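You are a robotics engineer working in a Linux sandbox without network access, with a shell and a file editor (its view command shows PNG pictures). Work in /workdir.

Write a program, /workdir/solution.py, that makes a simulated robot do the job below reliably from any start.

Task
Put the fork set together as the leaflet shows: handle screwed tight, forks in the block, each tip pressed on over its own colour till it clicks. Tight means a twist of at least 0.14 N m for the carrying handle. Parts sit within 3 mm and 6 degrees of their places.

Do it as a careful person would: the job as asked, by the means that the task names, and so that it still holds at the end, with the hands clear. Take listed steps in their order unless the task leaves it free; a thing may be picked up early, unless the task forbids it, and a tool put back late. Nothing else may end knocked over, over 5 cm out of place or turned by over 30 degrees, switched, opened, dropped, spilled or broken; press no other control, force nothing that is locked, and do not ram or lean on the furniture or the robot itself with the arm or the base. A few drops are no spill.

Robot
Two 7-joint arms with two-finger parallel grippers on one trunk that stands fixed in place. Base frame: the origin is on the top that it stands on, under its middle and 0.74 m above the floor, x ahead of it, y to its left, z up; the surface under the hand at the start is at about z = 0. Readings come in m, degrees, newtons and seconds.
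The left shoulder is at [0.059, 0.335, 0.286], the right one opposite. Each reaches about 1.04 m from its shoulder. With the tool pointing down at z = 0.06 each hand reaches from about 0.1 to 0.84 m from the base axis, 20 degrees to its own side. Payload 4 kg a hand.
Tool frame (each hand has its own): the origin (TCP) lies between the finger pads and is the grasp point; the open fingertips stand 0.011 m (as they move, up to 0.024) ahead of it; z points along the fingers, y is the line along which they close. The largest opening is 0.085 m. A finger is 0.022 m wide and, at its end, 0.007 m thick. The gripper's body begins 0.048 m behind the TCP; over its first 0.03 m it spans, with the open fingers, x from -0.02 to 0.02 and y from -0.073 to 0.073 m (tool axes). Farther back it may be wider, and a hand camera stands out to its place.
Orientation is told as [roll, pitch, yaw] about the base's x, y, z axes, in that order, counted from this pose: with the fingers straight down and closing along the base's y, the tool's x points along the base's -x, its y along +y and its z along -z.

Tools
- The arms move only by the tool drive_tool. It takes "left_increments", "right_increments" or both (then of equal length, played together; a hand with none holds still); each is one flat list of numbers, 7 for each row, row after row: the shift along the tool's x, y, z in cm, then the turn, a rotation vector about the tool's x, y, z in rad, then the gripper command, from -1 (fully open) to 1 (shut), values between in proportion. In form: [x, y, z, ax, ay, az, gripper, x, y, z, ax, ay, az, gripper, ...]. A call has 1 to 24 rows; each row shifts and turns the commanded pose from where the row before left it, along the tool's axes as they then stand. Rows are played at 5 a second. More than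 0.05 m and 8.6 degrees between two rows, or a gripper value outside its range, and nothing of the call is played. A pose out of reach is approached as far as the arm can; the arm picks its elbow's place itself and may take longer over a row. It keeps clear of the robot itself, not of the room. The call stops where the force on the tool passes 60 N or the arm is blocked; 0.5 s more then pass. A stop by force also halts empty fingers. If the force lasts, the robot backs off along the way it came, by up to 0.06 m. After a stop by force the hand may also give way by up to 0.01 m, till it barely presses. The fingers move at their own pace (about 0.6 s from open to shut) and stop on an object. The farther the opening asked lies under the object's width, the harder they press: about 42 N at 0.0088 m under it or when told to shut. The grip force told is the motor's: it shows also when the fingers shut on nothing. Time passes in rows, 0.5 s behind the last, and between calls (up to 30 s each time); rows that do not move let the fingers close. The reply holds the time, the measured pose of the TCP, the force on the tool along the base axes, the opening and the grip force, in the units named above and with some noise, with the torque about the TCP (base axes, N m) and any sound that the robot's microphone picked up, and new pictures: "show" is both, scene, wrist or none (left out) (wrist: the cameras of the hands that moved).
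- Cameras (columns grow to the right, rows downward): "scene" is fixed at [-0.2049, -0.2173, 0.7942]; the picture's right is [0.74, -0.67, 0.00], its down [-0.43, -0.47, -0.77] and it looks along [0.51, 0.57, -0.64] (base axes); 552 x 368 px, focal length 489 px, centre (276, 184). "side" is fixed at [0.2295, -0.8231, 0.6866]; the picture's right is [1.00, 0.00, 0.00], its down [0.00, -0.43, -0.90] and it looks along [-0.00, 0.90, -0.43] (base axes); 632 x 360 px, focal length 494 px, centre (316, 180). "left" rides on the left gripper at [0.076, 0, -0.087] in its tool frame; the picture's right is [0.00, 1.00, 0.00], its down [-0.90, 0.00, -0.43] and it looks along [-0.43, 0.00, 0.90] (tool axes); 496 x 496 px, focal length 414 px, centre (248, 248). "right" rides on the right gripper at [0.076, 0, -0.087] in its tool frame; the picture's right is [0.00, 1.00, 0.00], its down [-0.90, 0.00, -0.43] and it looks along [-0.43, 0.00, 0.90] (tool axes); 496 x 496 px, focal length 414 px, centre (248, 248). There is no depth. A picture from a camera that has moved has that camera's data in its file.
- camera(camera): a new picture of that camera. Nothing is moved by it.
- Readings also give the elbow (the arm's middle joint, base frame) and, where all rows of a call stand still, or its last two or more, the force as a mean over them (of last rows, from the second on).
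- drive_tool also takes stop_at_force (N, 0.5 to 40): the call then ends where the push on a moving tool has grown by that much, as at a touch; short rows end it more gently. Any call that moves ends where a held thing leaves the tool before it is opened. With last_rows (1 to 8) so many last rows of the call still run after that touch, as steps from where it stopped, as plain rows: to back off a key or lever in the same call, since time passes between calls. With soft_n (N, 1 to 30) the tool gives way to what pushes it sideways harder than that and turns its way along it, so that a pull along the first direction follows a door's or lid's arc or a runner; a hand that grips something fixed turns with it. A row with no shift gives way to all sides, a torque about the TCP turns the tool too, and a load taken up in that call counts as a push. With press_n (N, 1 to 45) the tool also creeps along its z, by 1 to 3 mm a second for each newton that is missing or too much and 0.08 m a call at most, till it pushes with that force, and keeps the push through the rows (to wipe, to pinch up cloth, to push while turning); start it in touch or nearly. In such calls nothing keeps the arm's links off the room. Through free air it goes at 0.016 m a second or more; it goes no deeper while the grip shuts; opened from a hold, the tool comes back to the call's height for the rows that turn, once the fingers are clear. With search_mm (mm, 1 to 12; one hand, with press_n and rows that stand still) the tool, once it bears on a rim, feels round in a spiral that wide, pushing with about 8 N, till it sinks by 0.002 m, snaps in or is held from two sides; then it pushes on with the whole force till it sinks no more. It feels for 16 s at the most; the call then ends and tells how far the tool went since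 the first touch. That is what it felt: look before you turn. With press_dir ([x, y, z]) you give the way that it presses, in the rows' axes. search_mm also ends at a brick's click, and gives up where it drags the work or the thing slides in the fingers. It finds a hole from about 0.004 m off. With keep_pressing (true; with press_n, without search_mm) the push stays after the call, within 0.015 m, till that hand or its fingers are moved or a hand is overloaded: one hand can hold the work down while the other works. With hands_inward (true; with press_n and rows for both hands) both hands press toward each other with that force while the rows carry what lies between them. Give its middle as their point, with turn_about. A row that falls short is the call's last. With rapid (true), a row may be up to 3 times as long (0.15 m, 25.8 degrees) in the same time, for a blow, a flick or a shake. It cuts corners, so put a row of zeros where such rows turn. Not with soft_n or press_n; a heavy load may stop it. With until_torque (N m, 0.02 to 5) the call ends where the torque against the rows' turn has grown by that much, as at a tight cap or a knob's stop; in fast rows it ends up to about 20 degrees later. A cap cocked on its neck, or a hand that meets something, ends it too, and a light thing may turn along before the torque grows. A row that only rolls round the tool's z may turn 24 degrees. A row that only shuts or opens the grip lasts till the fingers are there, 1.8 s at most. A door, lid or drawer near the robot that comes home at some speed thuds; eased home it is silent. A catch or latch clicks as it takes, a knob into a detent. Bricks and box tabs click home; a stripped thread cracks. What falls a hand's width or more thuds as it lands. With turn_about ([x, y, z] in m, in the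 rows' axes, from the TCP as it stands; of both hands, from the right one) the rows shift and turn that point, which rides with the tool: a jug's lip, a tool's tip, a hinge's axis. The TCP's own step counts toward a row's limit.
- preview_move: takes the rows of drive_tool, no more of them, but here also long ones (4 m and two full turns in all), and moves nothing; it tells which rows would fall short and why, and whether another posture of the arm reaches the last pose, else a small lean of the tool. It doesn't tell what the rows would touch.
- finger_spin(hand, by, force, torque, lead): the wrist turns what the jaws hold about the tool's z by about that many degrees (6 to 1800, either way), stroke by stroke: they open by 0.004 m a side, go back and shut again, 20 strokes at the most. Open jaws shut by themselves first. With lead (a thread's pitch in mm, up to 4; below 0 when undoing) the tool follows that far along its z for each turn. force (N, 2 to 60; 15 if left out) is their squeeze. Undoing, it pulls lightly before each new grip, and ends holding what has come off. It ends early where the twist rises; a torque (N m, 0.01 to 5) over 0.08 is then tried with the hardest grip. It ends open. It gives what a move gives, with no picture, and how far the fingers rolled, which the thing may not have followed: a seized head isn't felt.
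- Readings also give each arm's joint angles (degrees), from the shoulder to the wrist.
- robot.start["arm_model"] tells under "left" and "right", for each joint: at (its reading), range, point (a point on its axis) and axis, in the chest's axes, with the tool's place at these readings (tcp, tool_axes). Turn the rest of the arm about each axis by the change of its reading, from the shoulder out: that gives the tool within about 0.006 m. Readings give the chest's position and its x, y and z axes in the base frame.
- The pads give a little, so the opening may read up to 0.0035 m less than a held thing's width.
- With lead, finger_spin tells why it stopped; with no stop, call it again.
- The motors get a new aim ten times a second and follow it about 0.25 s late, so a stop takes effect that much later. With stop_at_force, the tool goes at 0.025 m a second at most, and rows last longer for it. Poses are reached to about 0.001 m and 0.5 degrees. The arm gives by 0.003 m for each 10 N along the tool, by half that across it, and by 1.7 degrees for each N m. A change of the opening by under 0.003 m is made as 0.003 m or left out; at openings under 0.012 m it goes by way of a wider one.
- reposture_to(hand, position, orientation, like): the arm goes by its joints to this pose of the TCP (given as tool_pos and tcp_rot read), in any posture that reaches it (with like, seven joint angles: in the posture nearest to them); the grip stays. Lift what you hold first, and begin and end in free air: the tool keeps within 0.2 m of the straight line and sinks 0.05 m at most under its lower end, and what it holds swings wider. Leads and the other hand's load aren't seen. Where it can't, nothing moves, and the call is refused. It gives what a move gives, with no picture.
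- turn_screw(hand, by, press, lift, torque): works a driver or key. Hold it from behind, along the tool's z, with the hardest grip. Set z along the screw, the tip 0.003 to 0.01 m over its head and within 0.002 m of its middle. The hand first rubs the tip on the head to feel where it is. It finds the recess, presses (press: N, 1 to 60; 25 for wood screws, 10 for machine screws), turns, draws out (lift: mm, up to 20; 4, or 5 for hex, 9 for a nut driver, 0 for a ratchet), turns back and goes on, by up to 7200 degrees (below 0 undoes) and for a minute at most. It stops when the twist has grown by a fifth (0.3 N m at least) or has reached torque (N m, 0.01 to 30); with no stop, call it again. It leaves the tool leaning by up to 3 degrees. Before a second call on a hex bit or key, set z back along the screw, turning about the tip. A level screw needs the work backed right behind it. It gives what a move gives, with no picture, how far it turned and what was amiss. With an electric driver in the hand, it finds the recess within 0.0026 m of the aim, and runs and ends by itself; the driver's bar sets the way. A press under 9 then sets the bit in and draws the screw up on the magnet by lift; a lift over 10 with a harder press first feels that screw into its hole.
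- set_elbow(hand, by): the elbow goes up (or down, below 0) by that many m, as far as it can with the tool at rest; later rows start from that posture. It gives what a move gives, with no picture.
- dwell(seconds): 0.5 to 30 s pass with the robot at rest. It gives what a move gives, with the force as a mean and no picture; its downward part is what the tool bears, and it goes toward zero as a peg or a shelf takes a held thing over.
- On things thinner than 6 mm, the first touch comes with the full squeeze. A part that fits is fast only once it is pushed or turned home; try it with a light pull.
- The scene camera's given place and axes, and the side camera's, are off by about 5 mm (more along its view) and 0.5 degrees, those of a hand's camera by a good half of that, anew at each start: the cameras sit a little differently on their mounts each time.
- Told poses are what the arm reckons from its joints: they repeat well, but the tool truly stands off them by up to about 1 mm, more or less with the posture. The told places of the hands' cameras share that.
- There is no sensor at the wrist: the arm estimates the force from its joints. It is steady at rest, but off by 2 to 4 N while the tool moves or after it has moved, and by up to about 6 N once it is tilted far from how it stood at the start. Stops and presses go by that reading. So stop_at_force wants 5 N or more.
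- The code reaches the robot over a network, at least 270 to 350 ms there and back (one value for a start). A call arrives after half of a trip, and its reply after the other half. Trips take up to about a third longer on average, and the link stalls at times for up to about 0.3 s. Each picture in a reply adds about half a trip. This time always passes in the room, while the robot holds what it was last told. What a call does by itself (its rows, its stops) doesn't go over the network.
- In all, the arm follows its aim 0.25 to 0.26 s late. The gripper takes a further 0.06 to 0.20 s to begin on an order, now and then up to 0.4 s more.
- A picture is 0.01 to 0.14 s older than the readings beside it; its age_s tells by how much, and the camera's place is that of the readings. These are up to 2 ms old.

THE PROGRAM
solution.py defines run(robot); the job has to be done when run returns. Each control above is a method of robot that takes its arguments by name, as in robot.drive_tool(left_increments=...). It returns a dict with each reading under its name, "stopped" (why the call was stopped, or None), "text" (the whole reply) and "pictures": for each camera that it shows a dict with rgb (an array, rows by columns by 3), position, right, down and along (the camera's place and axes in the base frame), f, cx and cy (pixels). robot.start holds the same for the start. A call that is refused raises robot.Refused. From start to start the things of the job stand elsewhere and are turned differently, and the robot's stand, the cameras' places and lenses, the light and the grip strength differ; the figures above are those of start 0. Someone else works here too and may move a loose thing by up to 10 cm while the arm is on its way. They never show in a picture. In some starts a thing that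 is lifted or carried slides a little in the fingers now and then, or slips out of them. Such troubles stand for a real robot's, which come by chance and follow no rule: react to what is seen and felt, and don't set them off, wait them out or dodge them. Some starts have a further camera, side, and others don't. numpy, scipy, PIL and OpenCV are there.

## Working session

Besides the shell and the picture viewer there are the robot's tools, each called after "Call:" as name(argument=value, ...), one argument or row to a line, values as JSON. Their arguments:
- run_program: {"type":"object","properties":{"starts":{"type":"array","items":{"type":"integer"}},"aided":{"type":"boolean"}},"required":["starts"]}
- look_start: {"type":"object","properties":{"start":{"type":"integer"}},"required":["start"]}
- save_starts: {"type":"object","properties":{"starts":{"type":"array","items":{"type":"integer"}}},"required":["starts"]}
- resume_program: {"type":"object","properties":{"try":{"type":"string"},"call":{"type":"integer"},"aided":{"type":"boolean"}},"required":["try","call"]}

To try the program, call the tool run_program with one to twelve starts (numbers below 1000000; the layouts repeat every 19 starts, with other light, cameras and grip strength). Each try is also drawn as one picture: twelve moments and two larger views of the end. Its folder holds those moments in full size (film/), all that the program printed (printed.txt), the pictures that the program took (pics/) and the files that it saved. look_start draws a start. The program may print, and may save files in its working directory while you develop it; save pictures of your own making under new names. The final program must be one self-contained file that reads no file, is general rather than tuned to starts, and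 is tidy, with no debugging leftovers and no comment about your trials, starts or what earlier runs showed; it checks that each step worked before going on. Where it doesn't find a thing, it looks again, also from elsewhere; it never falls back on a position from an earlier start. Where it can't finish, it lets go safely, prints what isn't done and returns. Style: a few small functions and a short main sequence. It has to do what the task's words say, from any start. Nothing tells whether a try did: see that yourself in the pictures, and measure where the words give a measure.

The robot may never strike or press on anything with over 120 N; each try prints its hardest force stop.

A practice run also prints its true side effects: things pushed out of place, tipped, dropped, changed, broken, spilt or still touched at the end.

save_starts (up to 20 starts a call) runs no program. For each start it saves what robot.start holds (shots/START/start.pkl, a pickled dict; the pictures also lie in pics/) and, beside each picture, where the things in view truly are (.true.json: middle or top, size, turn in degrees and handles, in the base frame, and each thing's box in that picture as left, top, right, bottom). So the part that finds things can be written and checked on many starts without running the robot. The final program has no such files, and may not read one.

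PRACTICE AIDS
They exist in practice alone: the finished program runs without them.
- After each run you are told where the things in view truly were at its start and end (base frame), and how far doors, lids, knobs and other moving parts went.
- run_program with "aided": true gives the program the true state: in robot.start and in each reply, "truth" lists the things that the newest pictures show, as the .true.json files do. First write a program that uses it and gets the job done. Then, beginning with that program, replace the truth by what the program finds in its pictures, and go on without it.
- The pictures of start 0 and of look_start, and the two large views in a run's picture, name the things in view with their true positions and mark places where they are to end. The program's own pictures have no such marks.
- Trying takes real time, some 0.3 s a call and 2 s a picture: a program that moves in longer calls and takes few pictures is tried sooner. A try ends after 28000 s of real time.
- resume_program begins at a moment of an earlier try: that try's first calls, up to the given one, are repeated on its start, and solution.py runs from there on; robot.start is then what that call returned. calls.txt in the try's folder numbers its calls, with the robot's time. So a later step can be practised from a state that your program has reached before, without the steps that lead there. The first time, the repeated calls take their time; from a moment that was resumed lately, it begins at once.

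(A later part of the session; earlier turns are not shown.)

Call:
run_program(
  starts=[0,1,3,4,5,6,8,11],
  aided=true,
)

```text
start 0: the program ran to its end; ended at 135 s after 71 calls; force stops 0; side effects: none; picture: runs/010_start0/film.png
truly, at the start (base frame, m): dipping fork middle [0.343, 0.723, 0.03], turned -90.0 degrees; dipping fork middle [0.343, 0.682, 0.03], turned -90.0 degrees; dipping fork middle [0.343, 0.641, 0.03], turned -90.0 degrees; dipping fork middle [0.343, 0.6, 0.03], turned -90.0 degrees; dipping fork middle [0.343, 0.559, 0.03], turned -90.0 degrees; dipping fork middle [0.343, 0.518, 0.03], turned -90.0 degrees; carrying handle middle [0.35, 0.051, 0.016], turned 113.0 degrees; red fork tip middle [0.454, 0.293, 0.009], turned 132.0 degrees; yellow fork tip middle [0.137, 0.236, 0.009], turned 27.0 degrees; green fork tip middle [0.233, 0.328, 0.009], turned 78.0 degrees; blue fork tip middle [0.268, 0.453, 0.009], turned -146.0 degrees; white fork tip middle [0.245, 0.371, 0.009], turned -101.0 degrees; purple fork tip middle [0.269, 0.072, 0.009], turned -126.0 degrees; bouillon cube middle [0.431, -0.058, 0.02], turned -108.0 degrees; fork block middle [0.35, 0.285, 0.081], turned -90.0 degrees; small shallot middle [0.371, -0.058, 0.02], turned -115.0 degrees
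truly, at the end (base frame, m): dipping fork middle [0.343, 0.723, 0.03], turned -90.0 degrees; dipping fork middle [0.343, 0.682, 0.03], turned -90.0 degrees; dipping fork middle [0.343, 0.641, 0.03], turned -90.0 degrees; dipping fork middle [0.343, 0.6, 0.03], turned -90.0 degrees; dipping fork middle [0.343, 0.559, 0.03], turned -90.0 degrees; dipping fork middle [0.343, 0.518, 0.03], turned -90.0 degrees; carrying handle middle [0.365, 0.035, 0.015], turned -156.0 degrees; red fork tip middle [0.454, 0.293, 0.009], turned 132.0 degrees; yellow fork tip middle [0.137, 0.236, 0.009], turned 27.0 degrees; green fork tip middle [0.233, 0.328, 0.009], turned 78.0 degrees; blue fork tip middle [0.268, 0.453, 0.009], turned -146.0 degrees; white fork tip middle [0.245, 0.371, 0.009], turned -101.0 degrees; purple fork tip middle [0.269, 0.072, 0.009], turned -126.0 degrees; small shallot middle [0.371, -0.058, 0.02], turned -115.0 degrees; small peeled clove middle [0.311, -0.058, 0.02], turned -93.0 degrees; bouillon cube middle [0.431, -0.058, 0.02], turned -108.0 degrees
  [49] DEVIATES fit_handle/fetch/measure_block/look/travel/follow elbow 6 tcp 3.1 [ 48.  36.  24.  54.  -5.  74. -24.] [ 49.  35.  22.  54.  -4.  74. -25.]
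[63 t=123] settle handle [0.3489 0.0525 0.0111] axis [-0.39  0.92  0.08] ('err', array([-1.1,  1.5, -4.9]), 113.0, 90)
Traceback (most recent call last):
  File "solution.py", line 1078, in run
    globals().get('_scenario', _run)(_Proxy(robot))
    ~~~~~~~~~~~~~~~~~~~~~~~~~~~~~~~~^^^^^^^^^^^^^^^
  File "solution.py", line 999, in run
    fit_handle(cell)
    ~~~~~~~~~~^^^^^^
  File "solution.py", line 963, in fit_handle
    arm, held = fetch(cell, HANDLE, shift())
                ~~~~~^^^^^^^^^^^^^^^^^^^^^^^
  File "solution.py", line 1035, in _new
    def _new(*a, **k): return g(old, *a, **k)
                              ~^^^^^^^^^^^^^^
  File "solution.py", line 1062, in _fetch
    arm, held = old(cell, *a, **k); _HELD[arm.name] = held
                ~~~^^^^^^^^^^^^^^^
  File "solution.py", line 927, in fetch
    raise Trouble(f"the {part.name} is not in the hand")
<run_path>.Trouble: the handle is not in the hand

cpu 5 calls 72 pics 16

start 1: the program ran to its end; ended at 131 s after 64 calls; force stops 0; side effects: none; picture: runs/010_start1/film.png
truly, at the start (base frame, m): dipping fork middle [0.224, 0.704, 0.03], turned -76.0 degrees; dipping fork middle [0.233, 0.664, 0.03], turned -76.0 degrees; dipping fork middle [0.243, 0.625, 0.03], turned -76.0 degrees; dipping fork middle [0.253, 0.585, 0.03], turned -76.0 degrees; dipping fork middle [0.263, 0.545, 0.03], turned -76.0 degrees; dipping fork middle [0.272, 0.505, 0.03], turned -76.0 degrees; carrying handle middle [0.252, 0.051, 0.016], turned 115.0 degrees; red fork tip middle [0.234, 0.269, 0.009], turned 145.0 degrees; yellow fork tip middle [0.191, 0.214, 0.009], turned 139.0 degrees; green fork tip middle [0.163, 0.391, 0.009], turned 169.0 degrees; blue fork tip middle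 [0.262, 0.326, 0.009], turned 9.0 degrees; white fork tip middle [0.183, 0.291, 0.009], turned 90.0 degrees; purple fork tip middle [0.441, 0.475, 0.009], turned -104.0 degrees; small shallot middle [0.371, -0.058, 0.02], turned -115.0 degrees; bouillon cube middle [0.431, -0.058, 0.02], turned -108.0 degrees; small peeled clove middle [0.311, -0.058, 0.02], turned -93.0 degrees
truly, at the end (base frame, m): dipping fork middle [0.224, 0.704, 0.03], turned -76.0 degrees; dipping fork middle [0.233, 0.664, 0.03], turned -76.0 degrees; dipping fork middle [0.243, 0.625, 0.03], turned -76.0 degrees; dipping fork middle [0.253, 0.585, 0.03], turned -76.0 degrees; dipping fork middle [0.263, 0.545, 0.03], turned -76.0 degrees; dipping fork middle [0.272, 0.505, 0.03], turned -76.0 degrees; carrying handle middle [0.252, 0.051, 0.016], turned 115.0 degrees; red fork tip middle [0.234, 0.269, 0.009], turned 145.0 degrees; yellow fork tip middle [0.191, 0.214, 0.009], turned 139.0 degrees; green fork tip middle [0.163, 0.391, 0.009], turned 169.0 degrees; blue fork tip middle [0.262, 0.326, 0.009], turned 9.0 degrees; white fork tip middle [0.183, 0.291, 0.009], turned 90.0 degrees; purple fork tip middle [0.441, 0.475, 0.009], turned -104.0 degrees; spring onion chunk middle [0.251, -0.058, 0.02], turned -69.0 degrees; small peeled clove middle [0.311, -0.058, 0.02], turned -93.0 degrees; small shallot middle [0.371, -0.058, 0.02], turned -115.0 degrees
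  [50] DEVIATES fit_handle/fetch/measure_block/look/travel/follow elbow 4 tcp 4.2 [ 48.  36.  24.  54.  -5.  74. -25.] [ 48.  36.  21.  54.  -4.  74. -26.]
[64 t=130] settle handle [0.2512 0.0534 0.0058] axis [-0.41  0.88  0.23] ('err', array([ -0.8,   2.4, -10.2]), 115.0, 90)
Traceback (most recent call last):
  File "solution.py", line 1078, in run
    globals().get('_scenario', _run)(_Proxy(robot))
    ~~~~~~~~~~~~~~~~~~~~~~~~~~~~~~~~^^^^^^^^^^^^^^^
  File "solution.py", line 999, in run
    fit_handle(cell)
    ~~~~~~~~~~^^^^^^
  File "solution.py", line 963, in fit_handle
    arm, held = fetch(cell, HANDLE, shift())
                ~~~~~^^^^^^^^^^^^^^^^^^^^^^^
  File "solution.py", line 1035, in _new
    def _new(*a, **k): return g(old, *a, **k)
                              ~^^^^^^^^^^^^^^
  File "solution.py", line 1062, in _fetch
    arm, held = old(cell, *a, **k); _HELD[arm.name] = held
                ~~~^^^^^^^^^^^^^^^
  File "solution.py", line 920, in fetch
    raise Trouble(f"the {part.name} has moved")
<run_path>.Trouble: the handle has moved

cpu 5 calls 65 pics 16

start 3: the program ran to its end; ended at 280 s after 150 calls; force stops 0; side effects: none; picture: runs/010_start3/film.png
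truly, at the start (base frame, m): dipping fork middle [0.347, 0.35, 0.03], turned -81.0 degrees; dipping fork middle [0.353, 0.309, 0.03], turned -81.0 degrees; dipping fork middle [0.36, 0.269, 0.03], turned -81.0 degrees; dipping fork middle [0.366, 0.228, 0.03], turned -81.0 degrees; dipping fork middle [0.373, 0.188, 0.03], turned -81.0 degrees; dipping fork middle [0.379, 0.147, 0.03], turned -81.0 degrees; carrying handle middle [0.185, -0.009, 0.016], turned -119.0 degrees; red fork tip middle [0.305, 0.05, 0.009], turned 9.0 degrees; yellow fork tip middle [0.272, 0.218, 0.009], turned -51.0 degrees; green fork tip middle [0.273, -0.03, 0.009], turned -79.0 degrees; blue fork tip middle [0.565, -0.163, 0.009], turned -138.0 degrees; white fork tip middle [0.298, -0.285, 0.009], turned 108.0 degrees; purple fork tip middle [0.137, -0.164, 0.009], turned -139.0 degrees; fork block middle [0.4, -0.065, 0.081], turned -90.0 degrees; notched rest middle [0.382, 0.252, 0.016], turned -81.0 degrees; leaflet middle [0.604, 0.17, 0.133], turned -90.0 degrees
truly, at the end (base frame, m): dipping fork middle [0.347, 0.351, 0.03], turned -81.0 degrees; dipping fork middle [0.353, 0.31, 0.03], turned -81.0 degrees; dipping fork middle [0.36, 0.27, 0.03], turned -81.0 degrees; dipping fork middle [0.366, 0.229, 0.03], turned -81.0 degrees; dipping fork middle [0.479, 0.066, 0.007], turned -168.0 degrees; dipping fork middle [0.472, -0.063, 0.011], turned 20.0 degrees; carrying handle middle [0.343, 0.098, 0.016], turned 107.0 degrees; red fork tip middle [0.305, 0.05, 0.009], turned 9.0 degrees; yellow fork tip middle [0.272, 0.218, 0.009], turned -51.0 degrees; green fork tip middle [0.273, -0.03, 0.009], turned -79.0 degrees; blue fork tip middle [0.565, -0.163, 0.009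], turned -138.0 degrees; white fork tip middle [0.298, -0.285, 0.009], turned 108.0 degrees; purple fork tip middle [0.137, -0.164, 0.009], turned -139.0 degrees; fork block middle [0.4, -0.065, 0.081], turned -90.0 degrees; leaflet middle [0.605, 0.171, 0.133], turned -90.0 degrees; notched rest middle [0.382, 0.253, 0.016], turned -81.0 degrees
[51 t=94] settle handle [ 0.1845 -0.0091  0.015 ] axis [-0.49 -0.87  0.08] ('err', array([-0.5, -0.1, -1. ]), -119.0, 90)
[59 t=106] fetched handle left lean -70 roll -10 gap 0.0095 39.9
    [61 t=106] in hand: true-model (tool axes) [ 0.1 -0.6 -2. ] tilt 90 86 gap 0.0095
    [64 t=113] in hand: true-model (tool axes) [ 0.6 -0.1 -1.1] tilt 5 0 gap 0.0095
   height 11.6 [-0.4 -0.6  2.6]
  [71 t=126.0] fit_handle/over/park/travel/follow STOP None HEARD thud
  [80 t=142.2] fit_handle STOP the jaws are shut, and hold nothing HEARD None
   spin 142.2 0.0 0 the jaws are shut, and hold nothing
[90 t=166] settle fork [0.3809 0.1486 0.0172] axis [0.98 0.15 0.14] ('err', array([  0.9,  -0.4, -12.8]), -81.0, 90)
[98 t=178] fetched fork right lean -80 roll 0 gap 0.0128 39.4
    [100 t=179] in hand: true-model (tool axes) [  1.3  -0.2 -12.7] tilt 90 82 gap 0.0128
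    [105 t=189] in hand: true-model (tool axes) [  0.9   0.3 -12.8] tilt 8 0 gap 0.0128
   height 126.2 [ 1.1 -2.3  1.2]
  [110 t=196.2] fit_fork/set_down/jaws STOP None HEARD thud
[120 t=222] settle fork [0.3738 0.1895 0.0185] axis [0.98 0.16 0.1 ] ('err', array([  0.8,  -0.5, -11.5]), -81.0, 90)
[127 t=232] fetched fork right lean -80 roll 0 gap 0.0128 39.3
    [129 t=233] in hand: true-model (tool axes) [  2.7   0.1 -11.3] tilt 90 84 gap 0.0128
    [134 t=246] in hand: true-model (tool axes) [  1.7   0.3 -11. ] tilt 6 0 gap 0.0128
   height 127.9 [ 0.4 -1.2  1.6]
  [137 t=251.0] fit_fork/set_down/jaws STOP None HEARD thud
Traceback (most recent call last):
  File "solution.py", line 1078, in run
    globals().get('_scenario', _run)(_Proxy(robot))
    ~~~~~~~~~~~~~~~~~~~~~~~~~~~~~~~~^^^^^^^^^^^^^^^
  File "solution.py", line 1001, in run
    fit_fork(cell, hole)
    ~~~~~~~~^^^^^^^^^^^^
  File "solution.py", line 978, in fit_fork
    arm, held = fetch(cell, FORK, shift(y=HOLES[hole]))
                ~~~~~^^^^^^^^^^^^^^^^^^^^^^^^^^^^^^^^^^
  File "solution.py", line 1035, in _new
    def _new(*a, **k): return g(old, *a, **k)
                              ~^^^^^^^^^^^^^^
  File "solution.py", line 1062, in _fetch
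    arm, held = old(cell, *a, **k); _HELD[arm.name] = held
                ~~~^^^^^^^^^^^^^^^
  File "solution.py", line 913, in fetch
    raise Trouble(f"the {part.name} can't be gripped where it lies")
<run_path>.Trouble: the fork can't be gripped where it lies

cpu 19 calls 151 pics 28

start 4: the program ran to its end; ended at 136 s after 73 calls; force stops 0; side effects: none; picture: runs/010_start4/film.png
truly, at the start (base frame, m): dipping fork middle [0.34, 0.463, 0.03], turned -83.0 degrees; dipping fork middle [0.344, 0.422, 0.03], turned -83.0 degrees; dipping fork middle [0.349, 0.381, 0.03], turned -83.0 degrees; dipping fork middle [0.354, 0.34, 0.03], turned -83.0 degrees; dipping fork middle [0.358, 0.3, 0.03], turned -83.0 degrees; dipping fork middle [0.363, 0.259, 0.03], turned -83.0 degrees; carrying handle middle [0.218, -0.001, 0.016], turned 162.0 degrees; red fork tip middle [0.251, -0.189, 0.009], turned -161.0 degrees; yellow fork tip middle [0.222, -0.132, 0.009], turned 2.0 degrees; green fork tip middle [0.449, -0.166, 0.009], turned -165.0 degrees; blue fork tip middle [0.317, 0.075, 0.009], turned 160.0 degrees; white fork tip middle [0.289, 0.195, 0.009], turned -31.0 degrees; purple fork tip middle [0.303, 0.016, 0.009], turned 99.0 degrees; fork block middle [0.4, 0.035, 0.081], turned -90.0 degrees; leaflet middle [0.611, 0.264, 0.133], turned -85.0 degrees; notched rest middle [0.371, 0.363, 0.016], turned -83.0 degrees
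truly, at the end (base frame, m): dipping fork middle [0.34, 0.463, 0.03], turned -83.0 degrees; dipping fork middle [0.344, 0.422, 0.03], turned -83.0 degrees; dipping fork middle [0.349, 0.381, 0.03], turned -83.0 degrees; dipping fork middle [0.354, 0.34, 0.03], turned -83.0 degrees; dipping fork middle [0.358, 0.3, 0.03], turned -83.0 degrees; dipping fork middle [0.363, 0.259, 0.03], turned -83.0 degrees; carrying handle middle [0.218, -0.001, 0.016], turned 162.0 degrees; red fork tip middle [0.251, -0.189, 0.009], turned -161.0 degrees; yellow fork tip middle [0.222, -0.132, 0.009], turned 2.0 degrees; green fork tip middle [0.449, -0.166, 0.009], turned -165.0 degrees; blue fork tip middle [0.317, 0.075, 0.009], turned 160.0 degrees; white fork tip middle [0.289, 0.195, 0.009], turned -31.0 degrees; purple fork tip middle [0.303, 0.016, 0.009], turned 99.0 degrees; small peeled clove middle [0.361, -0.308, 0.02], turned -93.0 degrees; spring onion chunk middle [0.301, -0.308, 0.02], turned -69.0 degrees; small shallot middle [0.421, -0.308, 0.02], turned -115.0 degrees
Traceback (most recent call last):
  File "solution.py", line 1078, in run
    globals().get('_scenario', _run)(_Proxy(robot))
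    ~~~~~~~~~~~~~~~~~~~~~~~~~~~~~~~~^^^^^^^^^^^^^^^
  File "solution.py", line 999, in run
    fit_handle(cell)
    ~~~~~~~~~~^^^^^^
  File "solution.py", line 963, in fit_handle
    arm, held = fetch(cell, HANDLE, shift())
                ~~~~~^^^^^^^^^^^^^^^^^^^^^^^
  File "solution.py", line 1035, in _new
    def _new(*a, **k): return g(old, *a, **k)
                              ~^^^^^^^^^^^^^^
  File "solution.py", line 1062, in _fetch
    arm, held = old(cell, *a, **k); _HELD[arm.name] = held
                ~~~^^^^^^^^^^^^^^^
  File "solution.py", line 910, in fetch
    view, part = look_closer(cell, arm, part)
                 ~~~~~~~~~~~^^^^^^^^^^^^^^^^^
  File "solution.py", line 838, in look_closer
    raise Trouble(f"the {part.name} is no longer where it was")
<run_path>.Trouble: the handle is no longer where it was

cpu 8 calls 74 pics 21

start 5: the program ran to its end; ended at 185 s after 95 calls; force stops 0; side effects: none; picture: runs/010_start5/film.png
truly, at the start (base frame, m): dipping fork middle [0.396, 0.397, 0.03], turned -93.0 degrees; dipping fork middle [0.394, 0.356, 0.03], turned -93.0 degrees; dipping fork middle [0.393, 0.315, 0.03], turned -93.0 degrees; dipping fork middle [0.391, 0.274, 0.03], turned -93.0 degrees; dipping fork middle [0.389, 0.233, 0.03], turned -93.0 degrees; dipping fork middle [0.387, 0.192, 0.03], turned -93.0 degrees; carrying handle middle [0.203, -0.096, 0.016], turned -175.0 degrees; red fork tip middle [0.292, -0.017, 0.009], turned 105.0 degrees; yellow fork tip middle [0.172, 0.032, 0.009], turned -81.0 degrees; green fork tip middle [0.254, -0.171, 0.009], turned 20.0 degrees; blue fork tip middle [0.248, 0.049, 0.009], turned -19.0 degrees; white fork tip middle [0.39, -0.319, 0.009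], turned -40.0 degrees; purple fork tip middle [0.319, -0.177, 0.009], turned -90.0 degrees; notched rest middle [0.411, 0.294, 0.016], turned -93.0 degrees; leaflet middle [0.627, 0.204, 0.133], turned -89.0 degrees; fork block middle [0.4, -0.065, 0.081], turned -90.0 degrees
truly, at the end (base frame, m): dipping fork middle [0.358, 0.392, 0.027], turned -58.0 degrees; dipping fork middle [0.394, 0.384, 0.032], turned 82.0 degrees; dipping fork middle [0.392, 0.314, 0.03], turned -92.0 degrees; dipping fork middle [0.391, 0.274, 0.03], turned -92.0 degrees; dipping fork middle [0.389, 0.233, 0.03], turned -92.0 degrees; dipping fork middle [0.387, 0.192, 0.03], turned -92.0 degrees; carrying handle middle [0.138, 0.39, 0.016], turned 168.0 degrees; red fork tip middle [0.292, -0.017, 0.009], turned 105.0 degrees; yellow fork tip middle [0.172, 0.032, 0.009], turned -81.0 degrees; green fork tip middle [0.254, -0.171, 0.009], turned 20.0 degrees; blue fork tip middle [0.248, 0.049, 0.009], turned -19.0 degrees; white fork tip middle [0.39, -0.319, 0.009], turned -40.0 degrees; purple fork tip middle [0.319, -0.177, 0.009], turned -90.0 degrees; leaflet middle [0.627, 0.204, 0.133], turned -89.0 degrees; notched rest middle [0.411, 0.293, 0.016], turned -92.0 degrees; fork block middle [0.4, -0.065, 0.081], turned -90.0 degrees
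[49 t=98] settle handle [ 0.2006 -0.0963  0.0091] axis [-0.99 -0.09  0.11] ('err', array([-2.4, -0.3, -6.9]), -175.0, 90)
  [53] DEVIATES fit_handle/fetch/feel/follow elbow 2 tcp 3.0 [-65.  43. -13. 105.  22.  34. -98.] [-65.  43. -13. 105.  22.  35. -98.]
  [55] DEVIATES fit_handle/fetch/go/follow elbow 2 tcp 3.7 [-64.  39. -15. 104.  20.  39. -96.] [-64.  39. -14. 104.  20.  39. -96.]
[57 t=110] fetched handle left lean -80 roll 0 gap 0.0095 34.6
    [59 t=111] in hand: true-model (tool axes) [ 2.4 -0.1 -6.3] tilt 90 84 gap 0.0095
    [64 t=125] in hand: true-model (tool axes) [ 1.6  0.4 -5.9] tilt 6 0 gap 0.0095
   height 13.7 [ 2.3 -0.4  2.6]
  [72 t=143.1] fit_handle/over/park/travel/reposture STOP None HEARD thud
  [82 t=161.3] fit_handle STOP the jaws are shut, and hold nothing HEARD None
   spin 161.3 0.0 0 the jaws are shut, and hold nothing
Traceback (most recent call last):
  File "solution.py", line 1078, in run
    globals().get('_scenario', _run)(_Proxy(robot))
    ~~~~~~~~~~~~~~~~~~~~~~~~~~~~~~~~^^^^^^^^^^^^^^^
  File "solution.py", line 1001, in run
    fit_fork(cell, hole)
    ~~~~~~~~^^^^^^^^^^^^
  File "solution.py", line 978, in fit_fork
    arm, held = fetch(cell, FORK, shift(y=HOLES[hole]))
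                ~~~~~^^^^^^^^^^^^^^^^^^^^^^^^^^^^^^^^^^
  File "solution.py", line 1035, in _new
    def _new(*a, **k): return g(old, *a, **k)
                              ~^^^^^^^^^^^^^^
  File "solution.py", line 1062, in _fetch
    arm, held = old(cell, *a, **k); _HELD[arm.name] = held
                ~~~^^^^^^^^^^^^^^^
  File "solution.py", line 913, in fetch
    raise Trouble(f"the {part.name} can't be gripped where it lies")
<run_path>.Trouble: the fork can't be gripped where it lies

cpu 10 calls 96 pics 20

start 6: the program ran to its end; ended at 310 s after 102 calls; force stops 0; side effects: none; picture: runs/010_start6/film.png
truly, at the start (base frame, m): dipping fork middle [0.315, 0.373, 0.03], turned -106.0 degrees; dipping fork middle [0.304, 0.333, 0.03], turned -106.0 degrees; dipping fork middle [0.292, 0.294, 0.03], turned -106.0 degrees; dipping fork middle [0.281, 0.254, 0.03], turned -106.0 degrees; dipping fork middle [0.27, 0.215, 0.03], turned -106.0 degrees; dipping fork middle [0.259, 0.176, 0.03], turned -106.0 degrees; carrying handle middle [0.171, -0.017, 0.016], turned 21.0 degrees; red fork tip middle [0.509, -0.303, 0.009], turned 70.0 degrees; yellow fork tip middle [0.515, -0.084, 0.009], turned 10.0 degrees; green fork tip middle [0.279, -0.053, 0.009], turned -102.0 degrees; blue fork tip middle [0.27, -0.15, 0.009], turned 155.0 degrees; white fork tip middle [0.288, -0.226, 0.009], turned 148.0 degrees; purple fork tip middle [0.321, -0.034, 0.009], turned -122.0 degrees; fork block middle [0.4, -0.065, 0.081], turned -90.0 degrees; notched rest middle [0.306, 0.269, 0.016], turned -106.0 degrees; leaflet middle [0.635, 0.22, 0.133], turned -90.0 degrees
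truly, at the end (base frame, m): dipping fork middle [0.315, 0.373, 0.03], turned -106.0 degrees; dipping fork middle [0.304, 0.333, 0.03], turned -106.0 degrees; dipping fork middle [0.292, 0.294, 0.03], turned -106.0 degrees; dipping fork middle [0.281, 0.254, 0.03], turned -106.0 degrees; dipping fork middle [0.27, 0.215, 0.03], turned -106.0 degrees; dipping fork middle [0.259, 0.176, 0.03], turned -106.0 degrees; carrying handle middle [0.406, -0.065, 0.205], turned -176.0 degrees; red fork tip middle [0.509, -0.303, 0.009], turned 70.0 degrees; yellow fork tip middle [0.515, -0.084, 0.009], turned 10.0 degrees; green fork tip middle [0.279, -0.053, 0.009], turned -102.0 degrees; blue fork tip middle [0.27, -0.15, 0.009], turned 155.0 degrees; white fork tip middle [0.288, -0.226, 0.009], turned 148.0 degrees; purple fork tip middle [0.321, -0.034, 0.009], turned -122.0 degrees; notched rest middle [0.306, 0.269, 0.016], turned -106.0 degrees; fork block middle [0.4, -0.065, 0.081], turned -90.0 degrees; leaflet middle [0.635, 0.22, 0.133], turned -90.0 degrees
[57 t=110] settle handle [ 0.1712 -0.0161  0.016 ] axis [0.94 0.35 0.  ] ('err', array([0.2, 0.9, 0. ]), 21.0, 90)
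[65 t=122] fetched handle left lean -80 roll 10 gap 0.0095 29.9
    [67 t=122] in hand: true-model (tool axes) [ 0.7 -1.1 -0.2] tilt 91 90 gap 0.0095
    [72 t=132] in hand: true-model (tool axes) [ 1.2 -1.4  0.3] tilt 1 0 gap 0.0095
   height 5.2 [-1.3  0.1  3.2]
   spin 224.7 720.0 6 None
  [91 t=292.2] fit_handle STOP the twist at the wrist rose to the torque asked for HEARD None
   spin 292.2 700.0 7 the twist at the wrist rose to the torque asked for
Traceback (most recent call last):
  File "solution.py", line 1078, in run
    globals().get('_scenario', _run)(_Proxy(robot))
    ~~~~~~~~~~~~~~~~~~~~~~~~~~~~~~~~^^^^^^^^^^^^^^^
  File "solution.py", line 1001, in run
    fit_fork(cell, hole)
    ~~~~~~~~^^^^^^^^^^^^
  File "solution.py", line 978, in fit_fork
    arm, held = fetch(cell, FORK, shift(y=HOLES[hole]))
                ~~~~~^^^^^^^^^^^^^^^^^^^^^^^^^^^^^^^^^^
  File "solution.py", line 1035, in _new
    def _new(*a, **k): return g(old, *a, **k)
                              ~^^^^^^^^^^^^^^
  File "solution.py", line 1062, in _fetch
    arm, held = old(cell, *a, **k); _HELD[arm.name] = held
                ~~~^^^^^^^^^^^^^^^
  File "solution.py", line 910, in fetch
    view, part = look_closer(cell, arm, part)
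                 ~~~~~~~~~~~^^^^^^^^^^^^^^^^^
  File "solution.py", line 838, in look_closer
    raise Trouble(f"the {part.name} is no longer where it was")
<run_path>.Trouble: the fork is no longer where it was

cpu 10 calls 103 pics 20

start 8: the program ran to its end; ended at 432 s after 163 calls; force stops 0; side effects: none; picture: runs/010_start8/film.png
truly, at the start (base frame, m): dipping fork middle [0.366, 0.748, 0.03], turned -91.0 degrees; dipping fork middle [0.365, 0.707, 0.03], turned -91.0 degrees; dipping fork middle [0.365, 0.666, 0.03], turned -91.0 degrees; dipping fork middle [0.364, 0.625, 0.03], turned -91.0 degrees; dipping fork middle [0.363, 0.584, 0.03], turned -91.0 degrees; dipping fork middle [0.363, 0.543, 0.03], turned -91.0 degrees; carrying handle middle [0.277, 0.282, 0.016], turned 50.0 degrees; red fork tip middle [0.191, 0.414, 0.009], turned 175.0 degrees; yellow fork tip middle [0.182, 0.3, 0.009], turned -149.0 degrees; green fork tip middle [0.165, 0.145, 0.009], turned -50.0 degrees; blue fork tip middle [0.388, 0.084, 0.009], turned -19.0 degrees; white fork tip middle [0.258, 0.156, 0.009], turned 58.0 degrees; purple fork tip middle [0.303, 0.157, 0.009], turned -104.0 degrees; small peeled clove middle [0.361, -0.008, 0.02], turned -93.0 degrees; small shallot middle [0.421, -0.008, 0.02], turned -115.0 degrees; spring onion chunk middle [0.301, -0.008, 0.02], turned -69.0 degrees
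truly, at the end (base frame, m): dipping fork middle [0.366, 0.747, 0.03], turned -91.0 degrees; dipping fork middle [0.365, 0.706, 0.03], turned -91.0 degrees; dipping fork middle [0.365, 0.665, 0.03], turned -91.0 degrees; dipping fork middle [0.364, 0.624, 0.03], turned -91.0 degrees; dipping fork middle [0.473, 0.331, 0.007], turned 175.0 degrees; dipping fork middle [0.406, 0.428, 0.133], turned -125.0 degrees; carrying handle middle [0.406, 0.335, 0.205], turned -44.0 degrees; red fork tip middle [0.191, 0.414, 0.009], turned 175.0 degrees; yellow fork tip middle [0.182, 0.3, 0.009], turned -149.0 degrees; green fork tip middle [0.165, 0.145, 0.009], turned -50.0 degrees; blue fork tip middle [0.388, 0.084, 0.009], turned -19.0 degrees; white fork tip middle [0.258, 0.156, 0.009], turned 58.0 degrees; purple fork tip middle [0.303, 0.157, 0.009], turned -104.0 degrees; notched rest middle [0.384, 0.644, 0.016], turned -91.0 degrees; leaflet middle [0.614, 0.585, 0.133], turned -88.0 degrees; fork block middle [0.4, 0.335, 0.081], turned -90.0 degrees
[65 t=131] settle handle [0.2774 0.2818 0.016 ] axis [0.64 0.77 0.  ] ('err', array([ 0.4, -0.2,  0. ]), 50.0, 90)
[73 t=143] fetched handle right lean 90 roll 0 gap 0.0095 30.9
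    [75 t=144] in hand: true-model (tool axes) [ 0.1 -0.6 -0.2] tilt 90 90 gap 0.0095
    [80 t=154] in hand: true-model (tool axes) [ 0.2 -0.3 -0.6] tilt 0 0 gap 0.0095
   height 2.6 [-1.9 -1.7  1.3]
   spin 242.5 720.0 6 None
  [97 t=309.8] fit_handle STOP the twist at the wrist rose to the torque asked for HEARD None
   spin 309.8 700.0 7 the twist at the wrist rose to the torque asked for
[107 t=330] settle fork [0.3636 0.5835 0.0239] axis [ 1.   -0.01  0.09] ('err', array([ 0.6, -0.5, -6.1]), -91.0, 90)
[115 t=341] fetched fork left lean -70 roll 0 gap 0.0133 30.9
    [117 t=342] in hand: true-model (tool axes) [ 1.8  0.  -5.1] tilt 90 85 gap 0.0133
    [122 t=354] in hand: true-model (tool axes) [ 2.3 -0.  -4.9] tilt 5 0 gap 0.0133
   height 126.4 [-0.4 -2.5  1.2]
  [127 t=361.4] fit_fork/set_down/jaws STOP None HEARD thud
[134 t=378] settle fork [0.3633 0.5416 0.03  ] axis [ 1.   -0.01  0.  ] ('err', array([ 0.3, -1.4, -0. ]), -91.0, 90)
[142 t=390] fetched fork left lean -80 roll -20 gap 0.0133 31.0
    [144 t=391] in hand: true-model (tool axes) [1.2 0.2 0.7] tilt 90 90 gap 0.0133
    [147 t=398] in hand: true-model (tool axes) [ 0.4 -0.2  1. ] tilt 0 0 gap 0.0133
   height -1.0 [ 0.1 -2.5  1.1]
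Traceback (most recent call last):
  File "solution.py", line 1078, in run
    globals().get('_scenario', _run)(_Proxy(robot))
    ~~~~~~~~~~~~~~~~~~~~~~~~~~~~~~~~^^^^^^^^^^^^^^^
  File "solution.py", line 1001, in run
    fit_fork(cell, hole)
    ~~~~~~~~^^^^^^^^^^^^
  File "solution.py", line 978, in fit_fork
    arm, held = fetch(cell, FORK, shift(y=HOLES[hole]))
                ~~~~~^^^^^^^^^^^^^^^^^^^^^^^^^^^^^^^^^^
  File "solution.py", line 1035, in _new
    def _new(*a, **k): return g(old, *a, **k)
                              ~^^^^^^^^^^^^^^
  File "solution.py", line 1062, in _fetch
    arm, held = old(cell, *a, **k); _HELD[arm.name] = held
                ~~~^^^^^^^^^^^^^^^
  File "solution.py", line 910, in fetch
    view, part = look_closer(cell, arm, part)
                 ~~~~~~~~~~~^^^^^^^^^^^^^^^^^
  File "solution.py", line 838, in look_closer
    raise Trouble(f"the {part.name} is no longer where it was")
<run_path>.Trouble: the fork is no longer where it was

cpu 15 calls 164 pics 30

start 11: the program ran to its end; ended at 139 s after 75 calls; force stops 0; side effects: none; picture: runs/010_start11/film.png
truly, at the start (base frame, m): dipping fork middle [0.32, 0.648, 0.03], turned -83.0 degrees; dipping fork middle [0.325, 0.608, 0.03], turned -83.0 degrees; dipping fork middle [0.33, 0.567, 0.03], turned -83.0 degrees; dipping fork middle [0.334, 0.526, 0.03], turned -83.0 degrees; dipping fork middle [0.339, 0.486, 0.03], turned -83.0 degrees; dipping fork middle [0.344, 0.445, 0.03], turned -83.0 degrees; carrying handle middle [0.317, -0.009, 0.016], turned 67.0 degrees; red fork tip middle [0.143, 0.238, 0.009], turned 107.0 degrees; yellow fork tip middle [0.15, 0.585, 0.009], turned 102.0 degrees; green fork tip middle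 [0.129, -0.005, 0.009], turned 142.0 degrees; blue fork tip middle [0.256, 0.314, 0.009], turned -94.0 degrees; white fork tip middle [0.196, 0.206, 0.009], turned -124.0 degrees; purple fork tip middle [0.254, 0.132, 0.009], turned 126.0 degrees; small shallot middle [0.371, -0.108, 0.02], turned -115.0 degrees; bouillon cube middle [0.431, -0.108, 0.02], turned -108.0 degrees; small peeled clove middle [0.311, -0.108, 0.02], turned -93.0 degrees
truly, at the end (base frame, m): dipping fork middle [0.32, 0.648, 0.03], turned -83.0 degrees; dipping fork middle [0.325, 0.608, 0.03], turned -83.0 degrees; dipping fork middle [0.33, 0.567, 0.03], turned -83.0 degrees; dipping fork middle [0.334, 0.526, 0.03], turned -83.0 degrees; dipping fork middle [0.339, 0.486, 0.03], turned -83.0 degrees; dipping fork middle [0.344, 0.445, 0.03], turned -83.0 degrees; carrying handle middle [0.356, 0.235, 0.209], turned -173.0 degrees; red fork tip middle [0.143, 0.238, 0.009], turned 107.0 degrees; yellow fork tip middle [0.15, 0.585, 0.009], turned 102.0 degrees; green fork tip middle [0.129, -0.005, 0.009], turned 142.0 degrees; blue fork tip middle [0.256, 0.314, 0.009], turned -94.0 degrees; white fork tip middle [0.196, 0.206, 0.009], turned -124.0 degrees; purple fork tip middle [0.254, 0.132, 0.009], turned 126.0 degrees; yellow infuser basket middle [0.328, -0.645, 0.028], turned -90.0 degrees; green infuser basket middle [0.236, -0.645, 0.028], turned -90.0 degrees; notched rest middle [0.351, 0.549, 0.016], turned -83.0 degrees
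[50 t=94] settle handle [ 0.3168 -0.0097  0.016 ] axis [0.4  0.92 0.  ] ('err', array([-0.2, -0.7,  0. ]), 67.0, 90)
[58 t=106] fetched handle left lean -70 roll 10 gap 0.0096 36.8
    [60 t=106] in hand: true-model (tool axes) [-0.5  0.5 -0.8] tilt 90 90 gap 0.0096
    [64 t=116] in hand: true-model (tool axes) [-0.9  0.   0.4] tilt 2 0 gap 0.0096
   height 11.4 [ 3.9 -1.8  0.9]
Traceback (most recent call last):
  File "solution.py", line 1078, in run
    globals().get('_scenario', _run)(_Proxy(robot))
    ~~~~~~~~~~~~~~~~~~~~~~~~~~~~~~~~^^^^^^^^^^^^^^^
  File "solution.py", line 999, in run
    fit_handle(cell)
    ~~~~~~~~~~^^^^^^
  File "solution.py", line 965, in fit_handle
    arm, (above, on) = over(cell, arm, shift(), 0.055, (0.16, 0.117))
                       ~~~~^^^^^^^^^^^^^^^^^^^^^^^^^^^^^^^^^^^^^^^^^^
  File "solution.py", line 959, in over
    return arm, cell.travel(arm, arm.block @ plans, np.abs(arm.solve(arm.block @ plans[:, 0])[:, 6]) / 400)
                                 ~~~~~~~~~~^~~~~~~
ValueError: matmul: Input operand 0 does not have enough dimensions (has 0, gufunc core with signature (n?,k),(k,m?)->(n?,m?) requires 1)

cpu 5 calls 76 pics 15
```

```bash
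cd /workdir; for d in runs/010_*; do echo $d $(wc -l < $d/dbg.txt) $(tail -3 $d/dbg.txt); done
```

```text
runs/010_start0
runs/010_start1
runs/010_start11
runs/010_start3
runs/010_start4
runs/010_start5
runs/010_start6
runs/010_start8bash: runs/010_start0/dbg.txt: No such file or directory
tail: cannot open 'runs/010_start0/dbg.txt' for reading: No such file or directory
bash: runs/010_start1/dbg.txt: No such file or directory
tail: cannot open 'runs/010_start1/dbg.txt' for reading: No such file or directory
bash: runs/010_start11/dbg.txt: No such file or directory
tail: cannot open 'runs/010_start11/dbg.txt' for reading: No such file or directory
bash: runs/010_start3/dbg.txt: No such file or directory
tail: cannot open 'runs/010_start3/dbg.txt' for reading: No such file or directory
bash: runs/010_start4/dbg.txt: No such file or directory
tail: cannot open 'runs/010_start4/dbg.txt' for reading: No such file or directory
bash: runs/010_start5/dbg.txt: No such file or directory
tail: cannot open 'runs/010_start5/dbg.txt' for reading: No such file or directory
bash: runs/010_start6/dbg.txt: No such file or directory
tail: cannot open 'runs/010_start6/dbg.txt' for reading: No such file or directory
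bash: runs/010_start8/dbg.txt: No such file or directory
tail: cannot open 'runs/010_start8/dbg.txt' for reading: No such file or directory
```

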